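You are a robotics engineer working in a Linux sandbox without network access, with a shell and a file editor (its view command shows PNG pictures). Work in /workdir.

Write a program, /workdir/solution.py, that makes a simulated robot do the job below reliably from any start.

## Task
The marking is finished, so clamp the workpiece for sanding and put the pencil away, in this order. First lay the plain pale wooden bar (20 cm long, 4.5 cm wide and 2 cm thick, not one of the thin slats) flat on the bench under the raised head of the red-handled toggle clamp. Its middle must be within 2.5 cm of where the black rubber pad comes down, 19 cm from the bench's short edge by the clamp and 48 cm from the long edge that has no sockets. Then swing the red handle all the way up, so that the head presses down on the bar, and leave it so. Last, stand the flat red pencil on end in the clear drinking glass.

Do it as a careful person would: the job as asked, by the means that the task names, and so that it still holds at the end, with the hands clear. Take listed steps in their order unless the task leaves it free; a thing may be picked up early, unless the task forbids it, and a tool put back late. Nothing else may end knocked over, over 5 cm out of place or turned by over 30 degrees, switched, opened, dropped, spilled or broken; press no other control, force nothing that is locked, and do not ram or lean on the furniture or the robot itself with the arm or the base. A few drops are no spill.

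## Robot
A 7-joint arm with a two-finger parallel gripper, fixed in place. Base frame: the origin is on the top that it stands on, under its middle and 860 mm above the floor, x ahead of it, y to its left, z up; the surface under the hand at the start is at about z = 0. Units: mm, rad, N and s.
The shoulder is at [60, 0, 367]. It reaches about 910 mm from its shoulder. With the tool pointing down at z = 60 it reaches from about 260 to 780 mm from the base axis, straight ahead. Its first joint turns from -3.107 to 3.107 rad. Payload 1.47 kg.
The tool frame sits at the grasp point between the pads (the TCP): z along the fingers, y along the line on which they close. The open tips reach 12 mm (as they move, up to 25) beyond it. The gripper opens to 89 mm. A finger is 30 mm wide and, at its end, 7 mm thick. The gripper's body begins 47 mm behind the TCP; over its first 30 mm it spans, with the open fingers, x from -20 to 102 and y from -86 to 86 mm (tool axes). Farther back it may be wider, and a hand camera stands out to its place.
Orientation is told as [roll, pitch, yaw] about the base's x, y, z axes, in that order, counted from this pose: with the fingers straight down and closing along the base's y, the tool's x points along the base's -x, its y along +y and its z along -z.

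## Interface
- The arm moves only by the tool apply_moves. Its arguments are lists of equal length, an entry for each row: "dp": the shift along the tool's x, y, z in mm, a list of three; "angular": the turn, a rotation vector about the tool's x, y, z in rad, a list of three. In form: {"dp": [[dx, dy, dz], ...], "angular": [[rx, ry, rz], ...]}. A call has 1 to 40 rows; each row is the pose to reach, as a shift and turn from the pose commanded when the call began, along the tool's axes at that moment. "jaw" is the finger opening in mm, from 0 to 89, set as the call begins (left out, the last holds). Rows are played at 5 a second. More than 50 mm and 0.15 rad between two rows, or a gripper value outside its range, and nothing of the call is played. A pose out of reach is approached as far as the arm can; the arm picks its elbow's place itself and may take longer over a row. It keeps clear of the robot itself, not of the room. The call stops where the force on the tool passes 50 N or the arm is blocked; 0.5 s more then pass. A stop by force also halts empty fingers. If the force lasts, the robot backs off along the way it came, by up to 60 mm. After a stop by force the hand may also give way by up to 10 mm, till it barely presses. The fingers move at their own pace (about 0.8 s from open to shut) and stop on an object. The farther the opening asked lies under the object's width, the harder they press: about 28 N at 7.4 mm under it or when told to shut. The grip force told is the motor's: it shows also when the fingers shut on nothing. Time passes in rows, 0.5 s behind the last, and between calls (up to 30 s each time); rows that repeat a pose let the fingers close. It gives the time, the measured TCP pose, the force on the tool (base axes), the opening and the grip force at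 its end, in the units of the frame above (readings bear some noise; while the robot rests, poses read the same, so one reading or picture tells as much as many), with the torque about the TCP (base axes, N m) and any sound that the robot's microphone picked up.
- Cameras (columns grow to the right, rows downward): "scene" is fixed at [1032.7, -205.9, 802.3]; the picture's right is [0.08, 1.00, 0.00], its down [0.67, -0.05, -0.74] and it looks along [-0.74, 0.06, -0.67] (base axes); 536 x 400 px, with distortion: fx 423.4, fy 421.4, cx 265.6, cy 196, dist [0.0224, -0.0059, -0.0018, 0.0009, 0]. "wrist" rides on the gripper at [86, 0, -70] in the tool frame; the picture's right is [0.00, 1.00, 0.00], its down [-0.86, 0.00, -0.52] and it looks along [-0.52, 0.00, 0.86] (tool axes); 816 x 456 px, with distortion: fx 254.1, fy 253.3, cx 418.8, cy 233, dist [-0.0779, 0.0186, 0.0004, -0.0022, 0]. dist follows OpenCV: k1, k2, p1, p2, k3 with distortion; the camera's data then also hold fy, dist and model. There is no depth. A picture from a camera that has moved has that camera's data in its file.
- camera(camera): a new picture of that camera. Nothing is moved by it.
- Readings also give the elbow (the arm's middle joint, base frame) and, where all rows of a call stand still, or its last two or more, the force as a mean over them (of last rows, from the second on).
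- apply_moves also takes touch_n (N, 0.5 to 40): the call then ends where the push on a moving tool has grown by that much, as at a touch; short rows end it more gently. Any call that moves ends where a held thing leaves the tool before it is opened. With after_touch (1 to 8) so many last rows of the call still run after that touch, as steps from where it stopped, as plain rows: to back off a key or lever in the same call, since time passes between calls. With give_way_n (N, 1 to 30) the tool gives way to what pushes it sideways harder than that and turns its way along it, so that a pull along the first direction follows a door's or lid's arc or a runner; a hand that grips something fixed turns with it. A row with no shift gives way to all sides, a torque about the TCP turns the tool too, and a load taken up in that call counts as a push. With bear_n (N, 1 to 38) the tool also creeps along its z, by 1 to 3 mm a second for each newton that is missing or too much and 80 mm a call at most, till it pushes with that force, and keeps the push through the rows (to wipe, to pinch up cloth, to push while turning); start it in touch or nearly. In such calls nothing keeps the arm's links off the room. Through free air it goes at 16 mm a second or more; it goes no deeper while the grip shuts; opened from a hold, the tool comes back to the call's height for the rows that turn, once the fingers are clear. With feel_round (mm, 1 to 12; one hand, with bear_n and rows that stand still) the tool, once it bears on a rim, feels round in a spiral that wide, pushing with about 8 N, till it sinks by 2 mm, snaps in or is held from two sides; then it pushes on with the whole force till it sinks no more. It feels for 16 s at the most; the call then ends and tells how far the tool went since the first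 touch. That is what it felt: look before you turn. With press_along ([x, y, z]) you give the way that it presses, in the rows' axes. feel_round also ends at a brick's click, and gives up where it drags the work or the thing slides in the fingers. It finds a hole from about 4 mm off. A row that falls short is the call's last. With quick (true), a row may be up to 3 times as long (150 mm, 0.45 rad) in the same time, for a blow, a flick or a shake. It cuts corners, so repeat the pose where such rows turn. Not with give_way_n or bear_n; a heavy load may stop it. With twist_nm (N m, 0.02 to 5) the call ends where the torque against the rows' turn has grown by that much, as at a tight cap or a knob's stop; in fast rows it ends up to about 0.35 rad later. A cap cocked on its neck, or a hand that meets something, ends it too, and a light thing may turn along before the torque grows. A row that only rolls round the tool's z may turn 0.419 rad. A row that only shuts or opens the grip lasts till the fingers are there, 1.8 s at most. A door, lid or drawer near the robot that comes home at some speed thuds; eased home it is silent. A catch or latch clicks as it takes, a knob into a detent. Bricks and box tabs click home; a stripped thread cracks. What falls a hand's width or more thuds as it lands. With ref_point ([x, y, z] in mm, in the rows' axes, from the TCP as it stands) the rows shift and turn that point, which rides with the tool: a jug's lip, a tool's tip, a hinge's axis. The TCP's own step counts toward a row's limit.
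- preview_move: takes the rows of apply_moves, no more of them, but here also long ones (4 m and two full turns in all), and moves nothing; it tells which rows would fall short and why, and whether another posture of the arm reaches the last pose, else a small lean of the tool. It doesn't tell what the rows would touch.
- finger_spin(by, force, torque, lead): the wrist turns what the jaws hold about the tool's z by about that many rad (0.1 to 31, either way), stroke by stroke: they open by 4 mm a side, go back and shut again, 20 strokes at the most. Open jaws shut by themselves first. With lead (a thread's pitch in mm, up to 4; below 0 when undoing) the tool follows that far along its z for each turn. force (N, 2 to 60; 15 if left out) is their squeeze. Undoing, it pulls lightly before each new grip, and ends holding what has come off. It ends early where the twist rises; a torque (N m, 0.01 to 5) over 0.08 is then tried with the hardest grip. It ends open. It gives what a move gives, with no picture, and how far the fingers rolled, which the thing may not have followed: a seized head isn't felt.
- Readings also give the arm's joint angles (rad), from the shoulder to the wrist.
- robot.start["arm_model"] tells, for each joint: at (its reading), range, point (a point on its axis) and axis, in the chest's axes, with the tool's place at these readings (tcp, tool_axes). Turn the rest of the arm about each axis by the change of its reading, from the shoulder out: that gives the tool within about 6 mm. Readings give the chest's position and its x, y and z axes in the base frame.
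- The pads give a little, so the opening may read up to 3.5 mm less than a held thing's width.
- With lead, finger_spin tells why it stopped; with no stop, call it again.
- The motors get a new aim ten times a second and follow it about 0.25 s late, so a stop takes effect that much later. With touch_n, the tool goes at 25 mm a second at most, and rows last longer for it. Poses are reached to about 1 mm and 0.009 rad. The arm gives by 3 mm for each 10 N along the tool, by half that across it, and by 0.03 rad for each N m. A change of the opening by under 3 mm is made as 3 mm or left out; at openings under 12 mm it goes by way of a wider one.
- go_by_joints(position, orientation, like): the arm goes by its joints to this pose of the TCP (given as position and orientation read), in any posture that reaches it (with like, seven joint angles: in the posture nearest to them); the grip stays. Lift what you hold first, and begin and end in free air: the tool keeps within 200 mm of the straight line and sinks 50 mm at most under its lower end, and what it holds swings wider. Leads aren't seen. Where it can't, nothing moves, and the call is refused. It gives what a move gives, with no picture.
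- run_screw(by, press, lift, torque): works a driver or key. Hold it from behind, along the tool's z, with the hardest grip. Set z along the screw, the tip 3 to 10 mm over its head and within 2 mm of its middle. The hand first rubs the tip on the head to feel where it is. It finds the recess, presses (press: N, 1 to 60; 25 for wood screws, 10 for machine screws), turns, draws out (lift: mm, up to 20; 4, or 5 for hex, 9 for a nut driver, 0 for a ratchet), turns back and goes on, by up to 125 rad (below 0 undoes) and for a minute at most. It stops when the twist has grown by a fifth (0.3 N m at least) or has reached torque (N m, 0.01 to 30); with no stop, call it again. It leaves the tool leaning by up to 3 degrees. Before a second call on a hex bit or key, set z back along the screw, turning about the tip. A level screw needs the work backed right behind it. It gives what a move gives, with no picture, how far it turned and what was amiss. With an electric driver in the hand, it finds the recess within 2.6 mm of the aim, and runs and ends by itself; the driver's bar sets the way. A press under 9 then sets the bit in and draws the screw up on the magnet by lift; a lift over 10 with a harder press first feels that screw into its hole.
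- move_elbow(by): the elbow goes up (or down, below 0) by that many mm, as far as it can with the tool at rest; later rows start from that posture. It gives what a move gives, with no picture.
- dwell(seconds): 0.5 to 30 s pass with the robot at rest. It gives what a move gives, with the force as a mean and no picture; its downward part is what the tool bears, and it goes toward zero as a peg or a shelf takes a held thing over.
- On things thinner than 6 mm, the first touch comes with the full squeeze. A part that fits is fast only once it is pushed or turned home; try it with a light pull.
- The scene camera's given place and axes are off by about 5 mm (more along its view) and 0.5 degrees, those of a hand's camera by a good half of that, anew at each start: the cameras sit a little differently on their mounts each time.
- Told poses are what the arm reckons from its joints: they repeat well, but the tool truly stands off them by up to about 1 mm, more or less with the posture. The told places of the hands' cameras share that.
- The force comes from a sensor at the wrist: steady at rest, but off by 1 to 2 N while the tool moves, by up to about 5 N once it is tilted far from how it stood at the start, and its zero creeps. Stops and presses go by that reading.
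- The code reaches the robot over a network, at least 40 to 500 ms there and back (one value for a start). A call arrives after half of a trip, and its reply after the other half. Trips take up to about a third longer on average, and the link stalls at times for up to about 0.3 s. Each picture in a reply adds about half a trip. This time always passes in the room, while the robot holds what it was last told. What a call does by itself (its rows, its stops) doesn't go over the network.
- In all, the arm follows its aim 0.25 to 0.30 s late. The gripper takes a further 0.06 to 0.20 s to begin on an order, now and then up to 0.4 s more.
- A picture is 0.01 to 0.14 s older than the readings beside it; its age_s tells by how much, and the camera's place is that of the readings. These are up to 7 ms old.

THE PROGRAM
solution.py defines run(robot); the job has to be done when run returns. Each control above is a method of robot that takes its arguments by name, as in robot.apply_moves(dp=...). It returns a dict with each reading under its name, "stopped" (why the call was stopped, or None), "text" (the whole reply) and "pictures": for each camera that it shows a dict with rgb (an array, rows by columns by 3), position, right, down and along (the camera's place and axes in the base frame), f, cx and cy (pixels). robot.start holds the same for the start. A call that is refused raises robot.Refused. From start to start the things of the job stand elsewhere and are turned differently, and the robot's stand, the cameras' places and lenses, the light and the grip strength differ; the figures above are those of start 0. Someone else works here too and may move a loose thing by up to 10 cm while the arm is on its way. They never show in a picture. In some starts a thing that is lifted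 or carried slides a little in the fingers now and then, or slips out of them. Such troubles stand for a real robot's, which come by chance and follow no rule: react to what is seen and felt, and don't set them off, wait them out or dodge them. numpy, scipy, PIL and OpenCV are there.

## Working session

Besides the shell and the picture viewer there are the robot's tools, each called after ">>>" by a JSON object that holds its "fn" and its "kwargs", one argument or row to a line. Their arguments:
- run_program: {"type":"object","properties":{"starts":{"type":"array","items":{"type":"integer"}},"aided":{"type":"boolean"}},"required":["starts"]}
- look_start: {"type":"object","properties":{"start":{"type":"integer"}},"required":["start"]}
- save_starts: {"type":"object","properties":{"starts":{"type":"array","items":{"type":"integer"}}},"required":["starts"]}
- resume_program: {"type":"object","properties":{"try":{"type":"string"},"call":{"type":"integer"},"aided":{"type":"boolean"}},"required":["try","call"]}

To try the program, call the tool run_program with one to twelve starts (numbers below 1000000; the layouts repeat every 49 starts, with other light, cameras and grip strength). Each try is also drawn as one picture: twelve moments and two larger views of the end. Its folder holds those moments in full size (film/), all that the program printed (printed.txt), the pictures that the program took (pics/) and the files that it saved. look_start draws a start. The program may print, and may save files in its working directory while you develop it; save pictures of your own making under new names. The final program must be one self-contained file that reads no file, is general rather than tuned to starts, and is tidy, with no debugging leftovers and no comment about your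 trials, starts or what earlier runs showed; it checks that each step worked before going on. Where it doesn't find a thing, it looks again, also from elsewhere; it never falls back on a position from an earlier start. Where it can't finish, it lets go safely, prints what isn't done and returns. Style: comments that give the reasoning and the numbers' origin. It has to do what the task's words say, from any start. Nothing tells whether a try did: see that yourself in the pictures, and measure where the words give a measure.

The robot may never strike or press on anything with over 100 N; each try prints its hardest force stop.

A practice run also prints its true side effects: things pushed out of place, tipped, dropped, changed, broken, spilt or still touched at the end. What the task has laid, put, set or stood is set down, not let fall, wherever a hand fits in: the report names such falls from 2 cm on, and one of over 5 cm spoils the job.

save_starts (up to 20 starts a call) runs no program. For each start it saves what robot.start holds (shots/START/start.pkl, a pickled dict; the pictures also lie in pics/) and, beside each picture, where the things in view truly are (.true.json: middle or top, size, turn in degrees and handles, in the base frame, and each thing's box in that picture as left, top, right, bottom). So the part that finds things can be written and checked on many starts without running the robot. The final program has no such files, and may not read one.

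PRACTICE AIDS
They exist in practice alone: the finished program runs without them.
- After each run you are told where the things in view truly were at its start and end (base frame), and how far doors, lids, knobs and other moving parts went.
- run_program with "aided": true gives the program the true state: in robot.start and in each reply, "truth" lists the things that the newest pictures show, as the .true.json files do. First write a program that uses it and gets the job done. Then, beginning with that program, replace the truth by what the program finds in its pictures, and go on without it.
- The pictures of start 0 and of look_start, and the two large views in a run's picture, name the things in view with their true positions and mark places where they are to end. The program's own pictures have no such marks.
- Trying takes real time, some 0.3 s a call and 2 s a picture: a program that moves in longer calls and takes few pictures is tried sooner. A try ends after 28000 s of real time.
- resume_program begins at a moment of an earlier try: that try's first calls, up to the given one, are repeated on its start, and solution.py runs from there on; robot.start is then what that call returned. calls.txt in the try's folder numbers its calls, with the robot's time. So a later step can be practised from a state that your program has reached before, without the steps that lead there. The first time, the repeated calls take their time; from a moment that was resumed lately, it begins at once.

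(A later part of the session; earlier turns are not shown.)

```bash
cd /workdir; ls dev runs; wc -l dev/p*.py
```

```text
dev:
a.png
b.png
build.sh
common.py
ds.py
ed.py
lib.py
p0_head.py
p1_robot.py
p2_see.py
p2_see.v1
p2_see.v2
p2_truth.py
p3_job.py
p3_job.v1
p3_job.v2
p3_job.v3
p9_log.py
sc0.png
sc12.png
sc24.png
sheet.py
t1.py
t_cal.py
t_dbg.py
t_draw.py
t_fing.py
t_glob.py
t_hand.py
t_handle.py
t_ik.py
t_len.py
t_links.py
t_low.py
t_moved.py
t_plan.py
t_plan2.py
t_prof.py
t_res.py
t_see.py
t_shape.py
t_slips.py
tab.py
wr0.png
wr12.png
wr24.png
x_base.py
x_glass.py
x_hand.py
x_rel.py

runs:
003_start0
004_start0
005_start0
005_start16
005_start28
006_start0
006_start2
007_start1
007_start14
007_start15
007_start22
007_start25
007_start8
008_start1
008_start18
008_start19
008_start24
008_start28
008_start3
008_start32
008_start4
008_start6
008_start7
009_start19
010_start19
011_start18
012_start18
013_start0
013_start2
013_start5
013_start9
014_start10
014_start11
014_start12
014_start13
014_start16
014_start2
015_start16
015_start17
015_start20
015_start21
015_start23
015_start26
016_start1
016_start14
016_start15
016_start18
016_start19
016_start22
016_start23
016_start3
016_start4
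016_start6
016_start7
016_start8
017_start18
018_start18
019_start0
020_start14
020_start24
020_start25
020_start27
020_start28
020_start29
020_start30
020_start31
020_start32
020_start33
020_start34
020_start35
  118 dev/p0_head.py
  367 dev/p1_robot.py
  310 dev/p2_see.py
   16 dev/p2_truth.py
  742 dev/p3_job.py
   40 dev/p9_log.py
 1593 total
```

```bash
cd /workdir; cat dev/p0_head.py dev/p1_robot.py
```

```text
"""Clamp the wooden bar under the toggle clamp, then stand the pencil in the glass.

Everything is found in the pictures: first roughly from high up, then again from close by just
before it is touched. Grips and ways are chosen among many candidates by reach and clearance,
heights are felt, and each step is checked before the next begins.

Units are mm, rad and N. Places are in the base frame unless a comment says otherwise. The
clamp's frame has its origin on the bench under the lever's pivot, u along the pivot's axis
(toward the bench's middle) and v from the head toward the handle (toward the sockets).
"""
import contextlib
import functools
import itertools
from collections import Counter, namedtuple

import cv2
import numpy as np
from scipy.optimize import minimize
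from scipy.spatial.transform import Rotation

UP = np.array([0.0, 0.0, 1.0])
TOOL_DOWN = np.diag([-1.0, 1.0, -1.0])  # the tool's axes at orientation [0, 0, 0]

# Sizes of the things: the bar's are the task's, the others are measured in the pictures.
BAR_LENGTH, BAR_WIDTH, BAR_HEIGHT = 200.0, 45.0, 19.0
PENCIL_RED, PENCIL_POINT, PENCIL_WIDTH, PENCIL_HEIGHT = 145.0, 15.0, 14.0, 7.0
GLASS_RADIUS, GLASS_MOUTH, GLASS_HEIGHT, GLASS_FLOOR = 39.0, 36.0, 92.0, 12.0  # mouth: inner radius
PIVOT_HEIGHT = 42.0
HANDLE_DOWN, HANDLE_UP = np.radians(35.0), np.radians(90.0)  # the handle's angle over level
# The head is 80 mm long and level when shut, so in the clamp's frame the pad lands here. That is
# the task's spot, 19 cm from the short edge and 48 cm from the long one.
PAD_SPOT = np.array([0.0, -80.0, 0.0])
SHORT_EDGE, LONG_EDGE = PAD_SPOT[0] - 190.0, PAD_SPOT[1] - 480.0  # their u and v

Place = namedtuple("Place", "x y yaw")


class GiveUp(Exception):
    """The job can't be carried on."""


class Retry(Exception):
    """A step went wrong in a way that a new look and a new attempt may mend."""


class NoWay(Retry):
    """None of the ways that were considered is both in reach and clear."""


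# ------------------------------------------------------------------------------------ geometry

def heading(angle):
    """Level unit vector(s) at this angle."""
    angle = np.asarray(angle, float)
    return np.stack([np.cos(angle), np.sin(angle), np.zeros_like(angle)], -1)


def turn(axis, angle):
    """Rotation matrix (or matrices, for an array of angles) about a unit axis."""
    x, y, z = axis
    cross = np.array([[0, -z, y], [z, 0, -x], [-y, x, 0]])
    angle = np.asarray(angle, float)[..., None, None]
    return np.eye(3) + np.sin(angle) * cross + (1 - np.cos(angle)) * (cross @ cross)


def wrap(angle, period=2 * np.pi):
    return (angle + period / 2) % period - period / 2


def to_base(place, local):
    """Points given in a thing's own frame, in the base frame."""
    return np.asarray(local, float) @ turn(UP, place.yaw).T + (place.x, place.y, 0.0)


def to_local(place, points):
    return (np.asarray(points, float) - (place.x, place.y, 0.0)) @ turn(UP, place.yaw)


def middle(place):
    return np.array([place.x, place.y, 0.0])


def apart(a, b):
    return float(np.hypot(a.x - b.x, a.y - b.y))


def tool_axes(yaw, lean=0.0):
    """Axes of a tool with its camera toward yaw and its tips swung that way by lean."""
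    return turn(UP, yaw) @ turn((0, 1, 0), -lean) @ np.diag([1.0, -1.0, -1.0])


def lever_point(angle, along, across=0.0, side=0.0):
    """A point of the lever in the clamp's frame: along the handle, toward the head, along u."""
    c, s = np.cos(angle), np.sin(angle)
    return np.array([side, along * c - across * s, PIVOT_HEIGHT + along * s + across * c])


def between(a, b, count):
    """count poses, evenly spaced, from just after pose a up to pose b."""
    share = np.arange(1, count + 1)[:, None] / count
    spin = Rotation.from_matrix(a[1].T @ b[1]).as_rotvec()
    return list(zip(a[0] + share * (b[0] - a[0]),
                    a[1] @ Rotation.from_rotvec(share * spin).as_matrix()))


def angle_between(axes_a, axes_b):
    return float(np.arccos(np.clip((np.trace(axes_a.T @ axes_b) - 1) / 2, -1, 1)))


def shifted(pose, shift):
    return pose[0] + shift, pose[1]


def backed(pose, distance):
    """The pose drawn back along the fingers."""
    return shifted(pose, -distance * pose[1][:, 2])


# ------------------------------------------------------------------------ the robot's own shape

FINGER_HALF_WIDTH = 15.0


def tip_reach(opening):
    """How far the tips stand beyond the TCP: they ride on 55 mm links, from 12 mm out to 25."""
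    return np.sqrt(55.0 ** 2 - (opening / 2 - 9.0) ** 2) - 30.0


def tip_drop(opening, lean):
    """How far the lowest finger corner of a leaning tool lies under the TCP."""
    return tip_reach(opening) * np.cos(lean) + FINGER_HALF_WIDTH * abs(np.sin(lean))


def finger_balls(opening):
    """Balls (x, y, z, radius; tool frame) that fill the fingers from their tips to the pads' top."""
    tip = tip_reach(opening)
    return np.array([(x, side * (opening / 2 + radius), tip - back, radius)
                     for side in (-1, 1) for x, back, radius in
                     ((-11, 4, 4), (0, 4, 4), (11, 4, 4), (-9, 20, 6), (9, 20, 6))])


def palm_balls(opening):
    """Balls that fill the rest of the hand, as measured in the scene camera's pictures."""
    tip = tip_reach(opening)
    balls = [(92, 0, -78, 26), (62, 0, -102, 17),                        # camera and its stalk
             (0, 0, -165, 42), (0, -42, -163, 13), (0, 0, -205, 44), (0, 0, -250, 48)]  # flange, wrist
    for side in (-1, 1):
        balls += [(0, side * (opening / 2 + 12), tip - 42, 15),          # knuckles
                  (0, side * (0.42 * opening + 36), tip - 68, 15),
                  (-6, side * 37, -60, 15), (14, side * 37, -60, 15),    # tapered body
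                  (4, side * 16, -70, 26), (2, side * 24, -97, 32), (0, side * 16, -128, 38),
                  (-44, side * 8, -88, 17), (-44, side * 8, -106, 17)]   # black box on its back
    return np.array(balls, float)


def rod_balls(start, end, radius, count):
    return np.c_[np.linspace(start, end, count), np.full(count, radius)]


def placed(balls, positions, axes):
    """Tool-frame balls at one or many poses of the tool."""
    centres = positions[..., None, :] + balls[:, :3] @ np.swapaxes(axes, -1, -2)
    radii = np.broadcast_to(balls[:, 3:], centres.shape[:-1] + (1,))
    return np.concatenate([centres, radii], -1)


class Kinematics:
    """The arm's model from robot.start, for many postures at once."""

    def __init__(self, start):
        model, chest = start["arm_model"], np.array(start["chest position"])
        self.at = np.array(model["at"])
        self.low, self.high = np.array(model["range"]).T
        self.points = np.array(model["point"]) + chest
        self.axes = np.array(model["axis"])
        self.axes /= np.linalg.norm(self.axes, axis=1)[:, None]
        self.tcp = np.array(model["tcp"]) + chest
        self.tool = Rotation.from_matrix(np.array(model["tool_axes"]).T).as_matrix()
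        self.shoulder = self.points[0]

    def forward(self, q):
        """The tool's position and axes, and each joint's point and axis."""
        spin = np.broadcast_to(np.eye(3), q.shape[:-1] + (3, 3))
        shift = np.zeros(q.shape[:-1] + (3,))
        points, axes = [], []
        for i in range(7):
            points.append(spin @ self.points[i] + shift)
            axes.append(spin @ self.axes[i])
            spin = spin @ turn(self.axes[i], q[..., i] - self.at[i])
            shift = points[-1] - spin @ self.points[i]
        return spin @ self.tcp + shift, spin @ self.tool, np.stack(points, -2), np.stack(axes, -2)

    def inverse(self, positions, axes, q, steps):
        """Damped least squares from the postures q; gives the postures and which ones arrived."""
        lever = 250.0  # mm that weigh as much as one radian
        for step in range(steps + 1):
            at, tool, points, spins = self.forward(q)
            twist = Rotation.from_matrix(axes @ np.swapaxes(tool, 1, 2)).as_rotvec()
            error = np.c_[(positions - at) / lever, twist]
            if step == steps:
                return q, np.linalg.norm(error, axis=1) < 0.012
            rates = np.concatenate([np.cross(spins, at[:, None] - points) / lever, spins], -1)
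            solve = rates @ np.linalg.inv(np.swapaxes(rates, 1, 2) @ rates + 1e-3 * np.eye(6))
            # The spare joint keeps the others off their ends, and else the elbow up.
            wish = np.maximum(self.low + 0.5 - q, 0) - np.maximum(q - self.high + 0.5, 0)
            wish[:, 2] -= 0.2 * q[:, 2]
            wish *= 0.6 * min(1.0, (steps - 1 - step) / 3)
            rest = error - np.einsum("nji,nj->ni", rates, wish)
            change = wish + np.einsum("nij,nj->ni", solve, rest)
            change /= np.maximum(1, np.abs(change).max(1, keepdims=True) / 0.4)
            q = np.clip(q + change, self.low + 0.05, self.high - 0.05)

    def seeds(self, position, axes):
        """Elbow-up postures that face the wrist's place, with the hand rolled various ways."""
        wrist = position - 200 * axes[:, 2] - self.shoulder
        facing = np.arctan2(wrist[1], wrist[0])
        return [[facing, 0.4, 0, 1.8, 0, 1.0, roll] for roll in (-2.3, 0.0, 2.3)] + \
               [[facing - 0.7 * way, 0.6, way, 1.8, -0.5 * way, 1.0, -2.3 * way] for way in (-1, 1)]

    def strain(self, q):
        """A cost for joints near their ends, an arm nearly straight and an elbow swung aside."""
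        room = np.minimum(q - self.low, self.high - q)
        straight = np.maximum(1.15 - q[..., 3], 0) / 0.4  # the arm is straight at 0.4 rad
        return ((np.maximum(0.4 - room, 0) / 0.25) ** 2).sum(-1) + straight ** 2 + 0.3 * q[..., 2] ** 2

    def link_balls(self, points):
        """Balls that fill the arm from the elbow to the wrist (links are about 11 cm thick)."""
        share = np.linspace(0, 1, 5)[:, None]
        centres = points[..., 3:4, :] * (1 - share) + points[..., 5:6, :] * share
        return np.concatenate([centres, np.full(centres.shape[:-1] + (1,), 58.0)], -1)


# ------------------------------------------------------------------------------ what is in the way

# An upright box with a level outline that is swollen by `swell`, so it can be a cylinder too.
Block = namedtuple("Block", "place half_x half_y bottom top swell")


def box(frame, low, high):
    x, y, _ = to_base(frame, (np.array(low) + high) / 2)
    return Block(Place(x, y, frame.yaw), (high[0] - low[0]) / 2, (high[1] - low[1]) / 2,
                 low[2], high[2], 0.0)


def cylinder(x, y, radius, top):
    return Block(Place(x, y, 0.0), 0.0, 0.0, 0.0, top, radius)


# The robot's stand, measured in the scene pictures: plate, round foot, column and post.
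STAND = [box(Place(0, 0, 0), (-132, -128, 65), (132, 228, 105)), cylinder(0, 0, 140, 70),
         cylinder(60, 0, 50, 330), cylinder(-95, 180, 32, 1100)]

# The bench's fittings as keep-out boxes in the clamp's frame, measured in the pictures.
FITTINGS = [((-25, -35, 0), (25, 35, 6)), ((-12, -23, 0), (12, 23, 68)),  # clamp: foot, cheeks
            ((-178, 68, 0), (-23, 292, 42)),       # red tray
            ((108, 100, 0), (252, 240, 50)),       # charger
            ((250, 130, 0), (420, 250, 30)),       # its cord
            ((340, 185, 0), (420, 250, 130)),      # socket
            ((290, 250, 0), (1700, 340, 175)),     # back board
            ((-200, 335, 0), (580, 800, 370)),     # hood behind the bench
            ((380, 270, 0), (900, 400, 1200)),     # cable that hangs from above
            ((505, 15, 0), (635, 245, 220)),       # glue gun
            ((690, 50, 0), (870, 250, 190)),       # sander
            ((595, -135, 0), (930, -15, 55)),      # cleat with screws
            ((555, -235, 0), (800, -150, 48)),     # screwdriver
            ((880, -560, 0), (1700, 250, 220))]    # tools on the bench's other half


def lever_blocks(clamp, angle, spots):
    """Cubes round points of the lever, each given as (along, across, half size)."""
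    return [box(clamp, lever_point(angle, along, across) - half, lever_point(angle, along, across) + half)
            for along, across, half in spots]


def head_blocks(clamp, angle):
    return lever_blocks(clamp, angle, [(0, 35, 9), (0, 58, 9), (2, 80, 12), (-18, 80, 11)])


def handle_blocks(clamp, angle):
    return lever_blocks(clamp, angle, [(along, 0, 11) for along in (40, 65, 90, 113)])


def clearance(balls, blocks):
    """The least gap between the blocks and the balls (..., n, 4); below 0 they overlap."""
    x, y, z, radius = np.moveaxis(balls.astype(np.float32), -1, 0)
    least = np.full(balls.shape[:-2], 1e3, np.float32)
    for block in blocks:
        c, s = float(np.cos(block.place.yaw)), float(np.sin(block.place.yaw))
        dx, dy = x - float(block.place.x), y - float(block.place.y)
        out_x = np.abs(dx * c + dy * s) - block.half_x
        out_y = np.abs(dy * c - dx * s) - block.half_y
        level = np.sqrt(np.maximum(out_x, 0) ** 2 + np.maximum(out_y, 0) ** 2) - block.swell
        height = np.maximum(np.maximum(z - block.top, block.bottom - z), 0)
        gap = np.sqrt(np.maximum(level, 0) ** 2 + height ** 2) - radius
        least = np.minimum(least, gap.min(-1))
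    return least


def over_bench(balls):
    return (balls[..., 2] - balls[..., 3]).min(-1)


def crowding(gap):
    """A cost for a gap: none from 30 mm on, and forbidding under the 4 mm that the cameras miss by."""
    return np.where(gap < 4, np.inf, 4 * (np.maximum(30 - gap, 0) / 26) ** 3)


def path_crowding(path, opening, blocks, load=None):
    """The crowding of the hand, and of what it holds, along a list of poses."""
    positions, axes = map(np.array, zip(*path))
    palm = placed(palm_balls(opening), positions, axes)
    rest = finger_balls(opening) if load is None else np.r_[finger_balls(opening), load]
    gap = min(clearance(palm, blocks).min(), over_bench(palm).min(),
              clearance(placed(rest, positions, axes), blocks).min())
    return float(crowding(gap))


# -------------------------------------------------------------------------------------- moving

# A candidate: its cost so far, the poses that the tool is to run through, and what it stands for.
Option = namedtuple("Option", "cost path choice")


class Arm:
    """The robot's controls in base-frame poses, with its last readings."""

    def __init__(self, robot):
        self.robot = robot
        self.model = Kinematics(robot.start)
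        self.load = None  # tool-frame balls that fill what the hand holds
        self.variety = 0.0  # how much chance adds to the options' costs
        self.random = np.random.default_rng(0)
        self.note(robot.start)

    def note(self, reply):
        axes = Rotation.from_euler("xyz", reply["orientation"]).as_matrix() @ TOOL_DOWN
        self.pose = (np.array(reply["position"], float), axes)
        self.q = np.array(reply["joint angles"], float)
        self.opening = float(reply["gripper_width"])
        self.force = np.array(reply["contact_force"], float)
        return reply["stopped"]

    def rows(self, poses):
        position, axes = self.pose
        return dict(dp=[(axes.T @ (p - position)).tolist() for p, _ in poses],
                    angular=[Rotation.from_matrix(axes.T @ a).as_rotvec().tolist() for _, a in poses])

    def reaches(self, path):
        """Whether the robot itself expects to get through these poses from where it stands."""
        some = [path[i] for i in np.unique(np.linspace(0, len(path) - 1, 40).round().astype(int))]
        return "would fall short" not in self.robot.preview_move(**self.rows(some))

    def move(self, *poses, step=25.0, **settings):
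        """Straight lines through the poses, at step mm a row. Gives why it stopped, or None."""
        rows, last = [], self.pose
        for pose in poses:
            count = max(np.linalg.norm(pose[0] - last[0]) / step, angle_between(last[1], pose[1]) / 0.1)
            rows += between(last, pose, max(1, int(np.ceil(count))))
            last = pose
        for first in range(0, len(rows), 40):
            batch = rows[first:first + 40]
            stopped = self.note(self.robot.apply_moves(**self.rows(batch), **settings))
            if stopped:
                return stopped
            # A pose out of reach isn't reported as a stop. Under load the arm gives 0.3 mm a newton.
            if np.linalg.norm(self.pose[0] - batch[-1][0]) > 5 + 0.4 * np.linalg.norm(self.force):
                return "the arm fell short"
        return None

    def must_move(self, *poses, **settings):
        stopped = self.move(*poses, **settings)
        if stopped:
            raise Retry(stopped)

    def set_jaw(self, opening):
        self.move(self.pose, jaw=float(opening))

    def feel_down(self, lowest, push):
        """Sink till something pushes back, at most to this height. Tells whether something did."""
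        position, axes = self.pose
        stopped = self.move((np.r_[position[:2], lowest], axes), step=2.0, touch_n=push)
        if stopped and "force" not in stopped:
            raise Retry(stopped)
        return bool(stopped)

    def rank(self, options, blocks, stay=False):
        """The options that the arm can run through, best first, each with the posture to begin in.

        With stay, only the posture that the arm has now is considered."""
        options = sorted((o for o in options if np.isfinite(o.cost)), key=lambda o: o.cost)[:400]
        if not options:
            return []
        seeds = [[self.q] + ([] if stay else self.model.seeds(*o.path[0])) for o in options]
        owner = np.repeat(np.arange(len(options)), len(seeds[0]))
        q = np.concatenate(seeds)
        cost = np.array([o.cost + self.variety * self.random.random() for o in options])[owner]
        worst = np.zeros(len(q))
        for k in range(max(len(o.path) for o in options)):
            poses = [options[i].path[min(k, len(options[i].path) - 1)] for i in owner]
            before = q
            q, arrived = self.model.inverse(*map(np.array, zip(*poses)), q, 5 if k else 30)
            if k == 0:
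                first = q
                cost = cost + 0.05 * np.abs(q - self.q).sum(1)
            else:
                arrived &= np.abs(q - before).max(1) < 0.9
            links = self.model.link_balls(self.model.forward(q)[2])
            gap = np.minimum(clearance(links, blocks), over_bench(links))
            worst = np.maximum(worst, self.model.strain(q) + crowding(gap))
            keep = arrived & np.isfinite(worst)
            owner, q, first, cost, worst = (a[keep] for a in (owner, q, first, cost, worst))
            if not len(q):
                return []
        ranked = {}
        for i in np.argsort(cost + worst):
            ranked.setdefault(owner[i], (options[owner[i]]._replace(cost=cost[i] + worst[i]), first[i]))
        return list(ranked.values())

    def posture_gap(self, q, blocks):
        positions, axes, points, _ = self.model.forward(q)
        hand = [finger_balls(self.opening), palm_balls(self.opening)]
        hand = placed(np.concatenate(hand + ([] if self.load is None else [self.load])), positions, axes)
        balls = np.concatenate([hand, self.model.link_balls(points)], -2)
        return np.minimum(clearance(balls, blocks), over_bench(balls))

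    def joint_route(self, goal, blocks):
        """Postures from here to goal: straight, or by way of the nearest posture that stays clear."""
        wanted = min(35.0, self.posture_gap(np.array([self.q, goal]), blocks).min() - 3)
        spread = np.linspace(0, 1, 500)[:, None] * (0.5, 0.7, 0.3, 0.7, 0.6, 0.8, 0.5)
        share = self.random.uniform(0.2, 0.8, (500, 1))
        vias = self.q + share * (goal - self.q) + spread * self.random.normal(size=(500, 7))
        for via in np.clip(vias, self.model.low + 0.15, self.model.high - 0.15):
            way = np.r_[np.linspace(self.q, via, 25), np.linspace(via, goal, 25)]
            if self.posture_gap(way, blocks).min() >= wanted:
                return [via, goal] if (via != vias[0]).any() else [goal]
        raise NoWay("no clear way for the arm")

    def travel(self, pose, goal, blocks):
        """Go through free air to a pose, and arrive in the posture goal.

        The hops are short, so that the arm stays near the way that was checked."""
        last = self.q
        hops = []
        for via in self.joint_route(goal, blocks):
            count = int(np.ceil(np.abs((via - last) * (1, 1, 1, 1, 0.7, 0.7, 0.4)).max() / 0.7))
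            hops += list(np.linspace(last, via, max(count, 1) + 1)[1:])
            last = via
        for q in hops:
            position, axes = pose if q is hops[-1] else self.model.forward(q)[:2]
            orientation = Rotation.from_matrix(axes @ TOOL_DOWN).as_euler("xyz")
            try:
                reply = self.robot.go_by_joints(position=position.tolist(), like=q.tolist(),
                                                orientation=orientation.tolist())
            except self.robot.Refused as refusal:
                if self.move((position, axes), step=30.0):
                    raise NoWay(f"the arm can't get there ({refusal})")
            else:
                if self.note(reply):
                    raise Retry(reply["stopped"])

    def best_from_here(self, options, blocks):
        """The best option that the robot can run through just as it stands, or None."""
        ranked = self.rank(options, blocks, stay=True)[:25]
        return next((option for option, _ in ranked if self.reaches(option.path)), None)

    def begin(self, options, blocks):
        """Travel to the first pose of the best option that the robot can run through; give it."""
        trouble, trips, standing_at = "no way that is in reach and clear", 0, None
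        for option, posture in self.rank(options, blocks)[:30]:
            if standing_at is None or np.abs(posture - standing_at).max() > 0.05:
                trips += 1
                if trips > 4:
                    break
                standing_at = None
                try:
                    self.travel(option.path[0], posture, blocks)
                except NoWay as failure:
                    trouble = str(failure)
                    continue
                standing_at = posture
            if len(option.path) == 1 or self.reaches(option.path):
                return option
        raise NoWay(trouble)
```

```bash
cd /workdir; cat dev/p2_see.py
```

```text
# -------------------------------------------------------------------------------------- seeing
#
# Each thing is a set of probes at known 3-D points. A place is scored by reading the picture at
# these points and comparing neighbours, so neither exposure nor colour cast enters.

class View:
    """A picture without lens distortion, as maps that are NaN where the bench can't be seen."""

    def __init__(self, picture, hand=None, offset=(0, 0, 0)):
        """For the wrist camera, hand is the tool's pose and the fingers' opening, and offset is how
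        far the camera stands off its told place, along the tool's axes."""
        rgb = np.asarray(picture["rgb"], np.float32)
        lens = np.array([[picture["f"], 0, picture["cx"]],
                         [0, picture.get("fy", picture["f"]), picture["cy"]], [0, 0, 1]])
        margin = 40  # px by which the straightened picture may outgrow the bent one
        ideal = lens + [[0, 0, margin], [0, 0, margin], [0, 0, 0]]
        size = (rgb.shape[1] + 2 * margin, rgb.shape[0] + 2 * margin)
        bend = cv2.initUndistortRectifyMap(lens, np.array(picture.get("dist", np.zeros(5)), float),
                                           None, ideal, size, cv2.CV_32FC1)
        # The 10 grey levels keep the grain in black parts from counting as colour.
        logs = np.log(cv2.GaussianBlur(rgb, (0, 0), 0.6) + 10)
        red, green, blue = (cv2.remap(logs[..., i].copy(), *bend, cv2.INTER_LINEAR, borderValue=np.nan)
                            for i in range(3))
        self.position = np.array(picture["position"], float) + (hand[0][1] @ offset if hand else 0)
        axes = Rotation.from_matrix([picture["right"], picture["down"], picture["along"]]).as_matrix()
        self.matrix = ideal @ np.c_[axes, -axes @ self.position]
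        self.hand = hand
        # Wood gets darker from red to green to blue in even steps; red paint drops at once.
        self.maps = {"light": (red + green + blue) / 3, "red": red - 2 * green + blue, "grey": blue - red}
        if hand:
            covered = self.hand_outline(size) > 0
            self.maps = {name: np.where(covered, np.float32("nan"), values) for name, values in self.maps.items()}
            self.maps["light with hand"] = green

    def pixels(self, points):
        seen = np.asarray(points) @ self.matrix[:, :3].T + self.matrix[:, 3]
        return seen[..., :2] / np.maximum(seen[..., 2:], 1.0)

    def hand_outline(self, size):
        """The pixels that the fingers and the palm cover, a little generously."""
        (position, axes), opening = self.hand
        tip, inner = tip_reach(opening), opening / 2 - 1
        parts = [[(-25, 25), (-50, 50), (-110, -46)]]
        for side in (-1, 1):
            parts += [[(-17, 17), (side * inner, side * (inner + thick)), (tip - far, tip - near)]
                      for thick, near, far in ((10, -1, 20), (14, 20, 44), (21, 44, 60), (34, 58, 85))]
        mask = np.zeros(size[::-1], np.uint8)
        for spans in parts:
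            corners = self.pixels(position + np.array(list(itertools.product(*spans))) @ axes.T)
            cv2.fillConvexPoly(mask, cv2.convexHull(corners.round().astype(np.int32)), 1)
        return mask

    def read(self, name, places, probes):
        """A map's values for probes (..., 3) of a thing at each of the places (n, 3): (n, ...)."""
        x, y, z = probes.reshape(-1, 3).T
        ex, ey, ez, shift = self.matrix.T[:, :, None]
        # Picture coordinates are linear in x, y, cos(yaw) and sin(yaw) till they are divided by depth.
        weights = np.stack([ex + 0 * x, ey + 0 * x, ex * x + ey * y, ey * x - ex * y, ez * z + shift], 1)
        terms = np.c_[places[:, :2], np.cos(places[:, 2]), np.sin(places[:, 2]), np.ones(len(places))]
        column, row, depth = terms.astype(np.float32) @ weights.astype(np.float32)
        depth = np.maximum(depth, 1.0)
        values = cv2.remap(self.maps[name], column / depth, row / depth, cv2.INTER_LINEAR, borderValue=np.nan)
        return values.reshape(len(places), *probes.shape[:-1])

    def at(self, name, points):
        """A map's values at points (n, ..., 3)."""
        where = self.pixels(points).astype(np.float32).reshape(len(points), -1, 2)
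        values = cv2.remap(self.maps[name], where, None, cv2.INTER_LINEAR, borderValue=np.nan)
        return values.reshape(points.shape[:-1])


def camera_offset(views):
    """How far the hand camera stands off the place that these views assume, along the tool's axes.

    It sits differently on its mount each time, by up to a centimetre. The dark fingers are in
    every picture and their place is known, so their outline against the bench tells."""
    inner, tip, x = views[0].hand[1] / 2, tip_reach(views[0].hand[1]), FINGER_HALF_WIDTH
    edges = []  # points on the outline, each with the way out of the finger
    for side, k in itertools.product((-1, 1), range(4)):
        edges += [((x, side * (inner + 2.5 + k), tip), (0, 0, 1)),         # the 7 mm thick end
                  ((x, side * (inner + 7), tip - 3 - 2 * k), (0, side, 0)),  # the back
                  ((6 * k - 9, side * inner, tip), (0, -side, 0)),           # the pad's end
                  ((-x, side * inner, tip - 5 - 5 * k), (0, -side, 0))]      # its far side
    points, outward = np.moveaxis(np.array(edges, float), 1, 0)
    best = np.zeros(3)
    for step, count in ((2.0, 11), (1.0, 3), (0.5, 3), (0.2, 3)):
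        offsets = best + step * np.array(list(itertools.product(range(-count, count + 1), repeat=3)))
        probes = points + np.array([-1, 1])[:, None, None] * max(step, 0.6) * outward - offsets[:, None, None]
        lights = np.array([view.at("light with hand", view.hand[0][0] + probes @ view.hand[0][1].T) for view in views])
        best = offsets[np.nan_to_num(lights[:, :, 1] - lights[:, :, 0]).clip(-0.3, 1.5).mean((0, 2)).argmax()]
    return best


def agreement(contrast, usual, hidden=0.0):
    """How well probes show a contrast, over the last axis: 0 for none, near 1 from the usual on."""
    return np.where(np.isfinite(contrast), np.tanh(np.maximum(contrast, 0) / usual), hidden).mean(-1)


def outline_probes(length, width, height, reaches):
    """Probes at these distances outside a rectangle: (distance, side or end, station, 3)."""
    stations = np.linspace(-0.44, 0.44, 6)
    probes = np.full((len(reaches), 4, len(stations), 3), float(height))
    for i, out in enumerate(reaches):
        for edge, side in enumerate((-1, 1)):
            probes[i, edge, :, 0], probes[i, edge, :, 1] = stations * length, side * (width / 2 + out)
            probes[i, edge + 2, :, 0], probes[i, edge + 2, :, 1] = side * (length / 2 + out), stations * 0.7 * width
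    return probes


def outline_score(contrast, usual):
    """The worse side and the worse end count extra, which rules out the slats: they are shorter."""
    edges = agreement(contrast, usual, hidden=0.25)
    return 0.6 * edges.mean(1) + 0.25 * edges[:, :2].min(1) + 0.15 * edges[:, 2:].min(1)


def bar_score(view, places, reach):
    """The bar's top, but for 3 mm of dark end, is lighter than the shade round it.

    At a far end the bar hides that shade, and the step is small, or only a thin dark line."""
    probes = outline_probes(BAR_LENGTH - 3, BAR_WIDTH, BAR_HEIGHT, (-reach, reach / 3, reach))
    inside, edge, outside = np.moveaxis(view.read("light", places, probes), 1, 0)
    return outline_score(inside - np.minimum(edge, outside), np.array([[0.25], [0.25], [0.12], [0.12]]))


def pencil_score(view, places, reach):
    """The pencil's sides are as red as its top, so its outline is that at half its height."""
    probes = outline_probes(PENCIL_RED, PENCIL_WIDTH, PENCIL_HEIGHT / 2, (-reach, reach))
    inside, outside = np.moveaxis(view.read("red", places, probes), 1, 0)
    return outline_score(inside - outside, 0.3)


def glass_score(view, places, reach):
    """Clear glass shows little but its rim, which is a thin dark ring."""
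    radii = GLASS_RADIUS - 1 + np.array([-reach - 2, 0, reach + 2])
    probes = radii[:, None, None] * heading(np.arange(24) * np.pi / 12) + GLASS_HEIGHT * UP
    inside, rim, outside = np.moveaxis(view.read("light", places, probes), 1, 0)
    return agreement(np.minimum(inside, outside) - rim, 0.12)


def foot_score(view, places, reach):
    """The clamp's foot is a grey steel plate of 50 by 70 mm."""
    inside, outside = np.moveaxis(view.read("grey", places, outline_probes(50, 70, 3, (-reach, reach))), 1, 0)
    return agreement(inside - outside, 0.2).mean(1)


def grey_patch_score(view, places):
    """A cheap hint of the foot, whichever way it is turned."""
    grey = view.read("grey", places, np.array([20, 60])[:, None, None] * heading(np.arange(12) * np.pi / 6))
    return agreement(grey[:, 0] - grey[:, 1], 0.2)


def handle_score(view, places, reach, angle):
    """The handle's red grip is 18 mm thick, and runs from 52 to 122 mm from the pivot."""
    pairs = [[lever_point(angle, along, 0, side * (9 + out)) for out in (-reach, reach)]
             for side in (-1, 1) for along in (62, 78, 94, 110)]
    pairs += [[lever_point(angle, 122 + out, across) for out in (-reach, reach)] for across in (-4, 4)]
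    red = view.read("red", places, np.array(pairs))
    return agreement(red[..., 0] - red[..., 1], 0.3)


def clamp_score(view, places, reach):
    """The open clamp: foot, handle, and the black pad of 20 mm on the raised head."""
    pad = lever_point(HANDLE_DOWN, -20, 80)
    probes = pad + np.array([10 - reach, 10 + reach])[:, None, None] * heading(np.linspace(-np.pi, 0, 5))
    inside, outside = np.moveaxis(view.read("light", places, probes), 1, 0)
    return (0.45 * foot_score(view, places, reach) + 0.35 * handle_score(view, places, reach, HANDLE_DOWN)
            + 0.2 * agreement(outside - inside, 0.5))


# How a thing is searched for: its score, the rough grid, and the least score that counts from
# close by. That lies between what the thing itself and what the slats, tray and stains score.
Kind = namedtuple("Kind", "score step yaws least")
KINDS = {"bar": Kind(bar_score, 6.0, np.radians(np.arange(0, 180, 4)), 0.62),
         "pencil": Kind(pencil_score, 6.0, np.radians(np.arange(0, 180, 5)), 0.72),
         "glass": Kind(glass_score, 2.0, [0.0], 0.52),
         "clamp": Kind(clamp_score, 6.0, np.radians(np.arange(0, 360, 6)), 0.62)}


def spots_round(centre, radius, step):
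    """A grid of points (x, y) that fills a circle."""
    offsets = np.stack(np.meshgrid(*[np.arange(-radius, radius, step)] * 2), -1).reshape(-1, 2)
    return offsets[np.hypot(*offsets.T) < radius] + centre[:2]


def in_batches(function, places):
    return np.concatenate([function(places[i:i + 8000]) for i in range(0, len(places), 8000)] + [[]])


def climb(score, start, reach):
    """From a place up to the nearest top of score(places, reach), on ever finer grids."""
    best = np.array(start, float)
    grid = np.array(list(itertools.product((0, -1, 1, -2, 2), repeat=3))) * (0.6, 0.6, 0.006) * reach
    for shrink in (1, 0.5, 0.25, 0.125):
        scores = score(best + shrink * grid, reach)
        best = best + shrink * grid[scores.argmax()]
    return float(scores.max()), Place(*best)


def sightings(name, view, spots):
    """The likeliest places of a thing round these spots (x, y), with their scores, best first."""
    kind = KINDS[name]
    score = functools.partial(kind.score, view)
    places = np.c_[spots, np.zeros(len(spots))]
    column, row = view.pixels(places).T
    rows, columns = view.maps["light"].shape
    places = places[(column > 0) & (column < columns) & (row > -60) & (row < rows)]
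    if name == "clamp":
        places = places[in_batches(functools.partial(grey_patch_score, view), places) > 0.35]
    places = np.c_[np.repeat(places[:, :2], len(kind.yaws), 0), np.tile(kind.yaws, len(places))]
    scores = in_batches(lambda some: score(some, kind.step), places)
    found = []
    while len(found) < 6 and (scores > 0).any():
        rough = places[scores.argmax()]
        scores[np.hypot(*(places - rough)[:, :2].T) < 20] = 0
        _, place = climb(score, rough, 4.0)
        # Long edges fit anywhere along them, and faint ends don't show on the rough grid.
        line = place + np.arange(-50, 51)[:, None] * heading(place.yaw)
        found.append(climb(score, line[score(line, 2.5).argmax()], 2.0))
    return sorted(found, reverse=True)


def leads(name, views, spots):
    """The three places where a thing most likely is, from far away. Pictures that agree add up."""
    seen = [(score - KINDS[name].least + 0.25, view.hand is not None, place)
            for view in views for score, place in sightings(name, view, spots)]
    seen = [sighting for sighting in seen if sighting[0] > 0]
    ranked = []
    while seen and len(ranked) < 3:
        groups = [[s for s in seen if apart(s[2], place) < 25] for _, _, place in seen]
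        best = max(groups, key=lambda group: sum(s[0] ** 2 for s in group))
        # The hand camera is nearer and its own place better known, so it is the one to go by.
        ranked.append(max(best, key=lambda s: s[0] + 0.2 * s[1])[2])
        seen = [s for s in seen if s not in best]
    return ranked


def recognise(name, view, spots, known=None):
    """A thing's place round these spots, or None.

    Where it was known to lie a moment ago, less evidence will do: the fingers and their shadow
    may cover some of it."""
    found = sightings(name, view, spots)
    if known:
        score = functools.partial(KINDS[name].score, view)
        fit, place = climb(score, climb(score, known, 4.0)[1], 2.0)
        found.append((fit + 0.15, place))
    fit, place = max(found, default=(0.0, None))
    return place if fit >= KINDS[name].least else None


def halfway(a, b):
    return Place((a.x + b.x) / 2, (a.y + b.y) / 2, a.yaw + wrap(b.yaw - a.yaw) / 2)


def handle_angle(view, clamp):
    """The handle's angle over level, or None if it isn't seen."""
    angles = np.radians(np.arange(30, 96))
    scores = [handle_score(view, np.array([clamp]), 4.0, angle)[0] for angle in angles]
    if max(scores) < 0.6:
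        return None
    # From above, the first 30 degrees of the swing run along the line of sight. They are taken for
    # the lower stop, since a grip made there is deep enough to catch the handle in all of them.
    angle = angles[np.argmax(scores)]
    return min(angle, HANDLE_UP) if angle > HANDLE_DOWN + np.radians(33) else HANDLE_DOWN


# The pencil in the hand: its free length from the pads' lowest corner on, and its angle from the
# tool's x toward its z.
Held = namedtuple("Held", "free tilt")


def held_line(held):
    """The free end of the held pencil's red part and its direction, in the tool's frame."""
    direction = heading(held.tilt)[..., [0, 2, 1]]
    # The corner is 1 mm over the bench as the fingers shut, so 2.5 mm under the pencil's axis.
    corner = (-FINGER_HALF_WIDTH + 1.5, 0, tip_reach(PENCIL_WIDTH) - 2)
    return corner + np.asarray(held.free)[..., None] * direction, direction


def pencil_in_hand(view, last):
    """How the pencil sits in the hand, or None if it isn't seen there.

    It can slide and turn between the pads. A shift to the side takes up the camera's own offset."""
    position, axes = view.hand[0]
    frees, tilts, sides = np.array(list(itertools.product(
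        last.free + np.arange(-33, 34, 1.5), last.tilt + np.radians(np.arange(-30, 31, 1.5)), range(-5, 6)))).T
    ends, directions = held_line(Held(frees, tilts))
    outline = outline_probes(PENCIL_RED, PENCIL_WIDTH, 0, (-1.5, 1.5))
    along, aside = outline[..., 0, None, None], outline[..., 1, None, None]
    probes = ends + (along - PENCIL_RED / 2) * directions + (aside + sides[:, None]) * (0, 1, 0)
    inside, outside = np.moveaxis(view.at("red", position + np.moveaxis(probes, 3, 0) @ axes.T), 1, 0)
    scores = outline_score(inside - outside, 1.0)
    if scores.max() < 0.4:
        return None
    return Held(*np.average([frees, tilts], 1, np.exp(40 * (scores - scores.max()))))


def pencil_in_glass(views, glass):
    """Whether all views show red along one line from the glass's floor up through its mouth."""
    feet, mouths = spots_round(middle(glass), 30.0, 5.0), spots_round(middle(glass), GLASS_MOUTH, 4.0)
    feet, mouths = np.insert(feet, 2, GLASS_FLOOR, 1), np.insert(mouths, 2, GLASS_HEIGHT, 1)
    ways = (mouths[:, None] - feet).reshape(-1, 1, 3)
    ways /= np.linalg.norm(ways, axis=2, keepdims=True)
    probes = np.tile(feet, (len(mouths), 1))[:, None] + np.linspace(0.15, 0.9, 8)[:, None] * PENCIL_RED * ways
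    # Most probes fall on the bench, so their median is the wood's own redness.
    reds = [view.at("red", probes) for view in views]
    scores = [agreement(red - np.nanmedian(red) - 0.2, 0.3, hidden=0.5) for red in reds]
    return bool(np.min(scores, 0).max() > 0.7)
```

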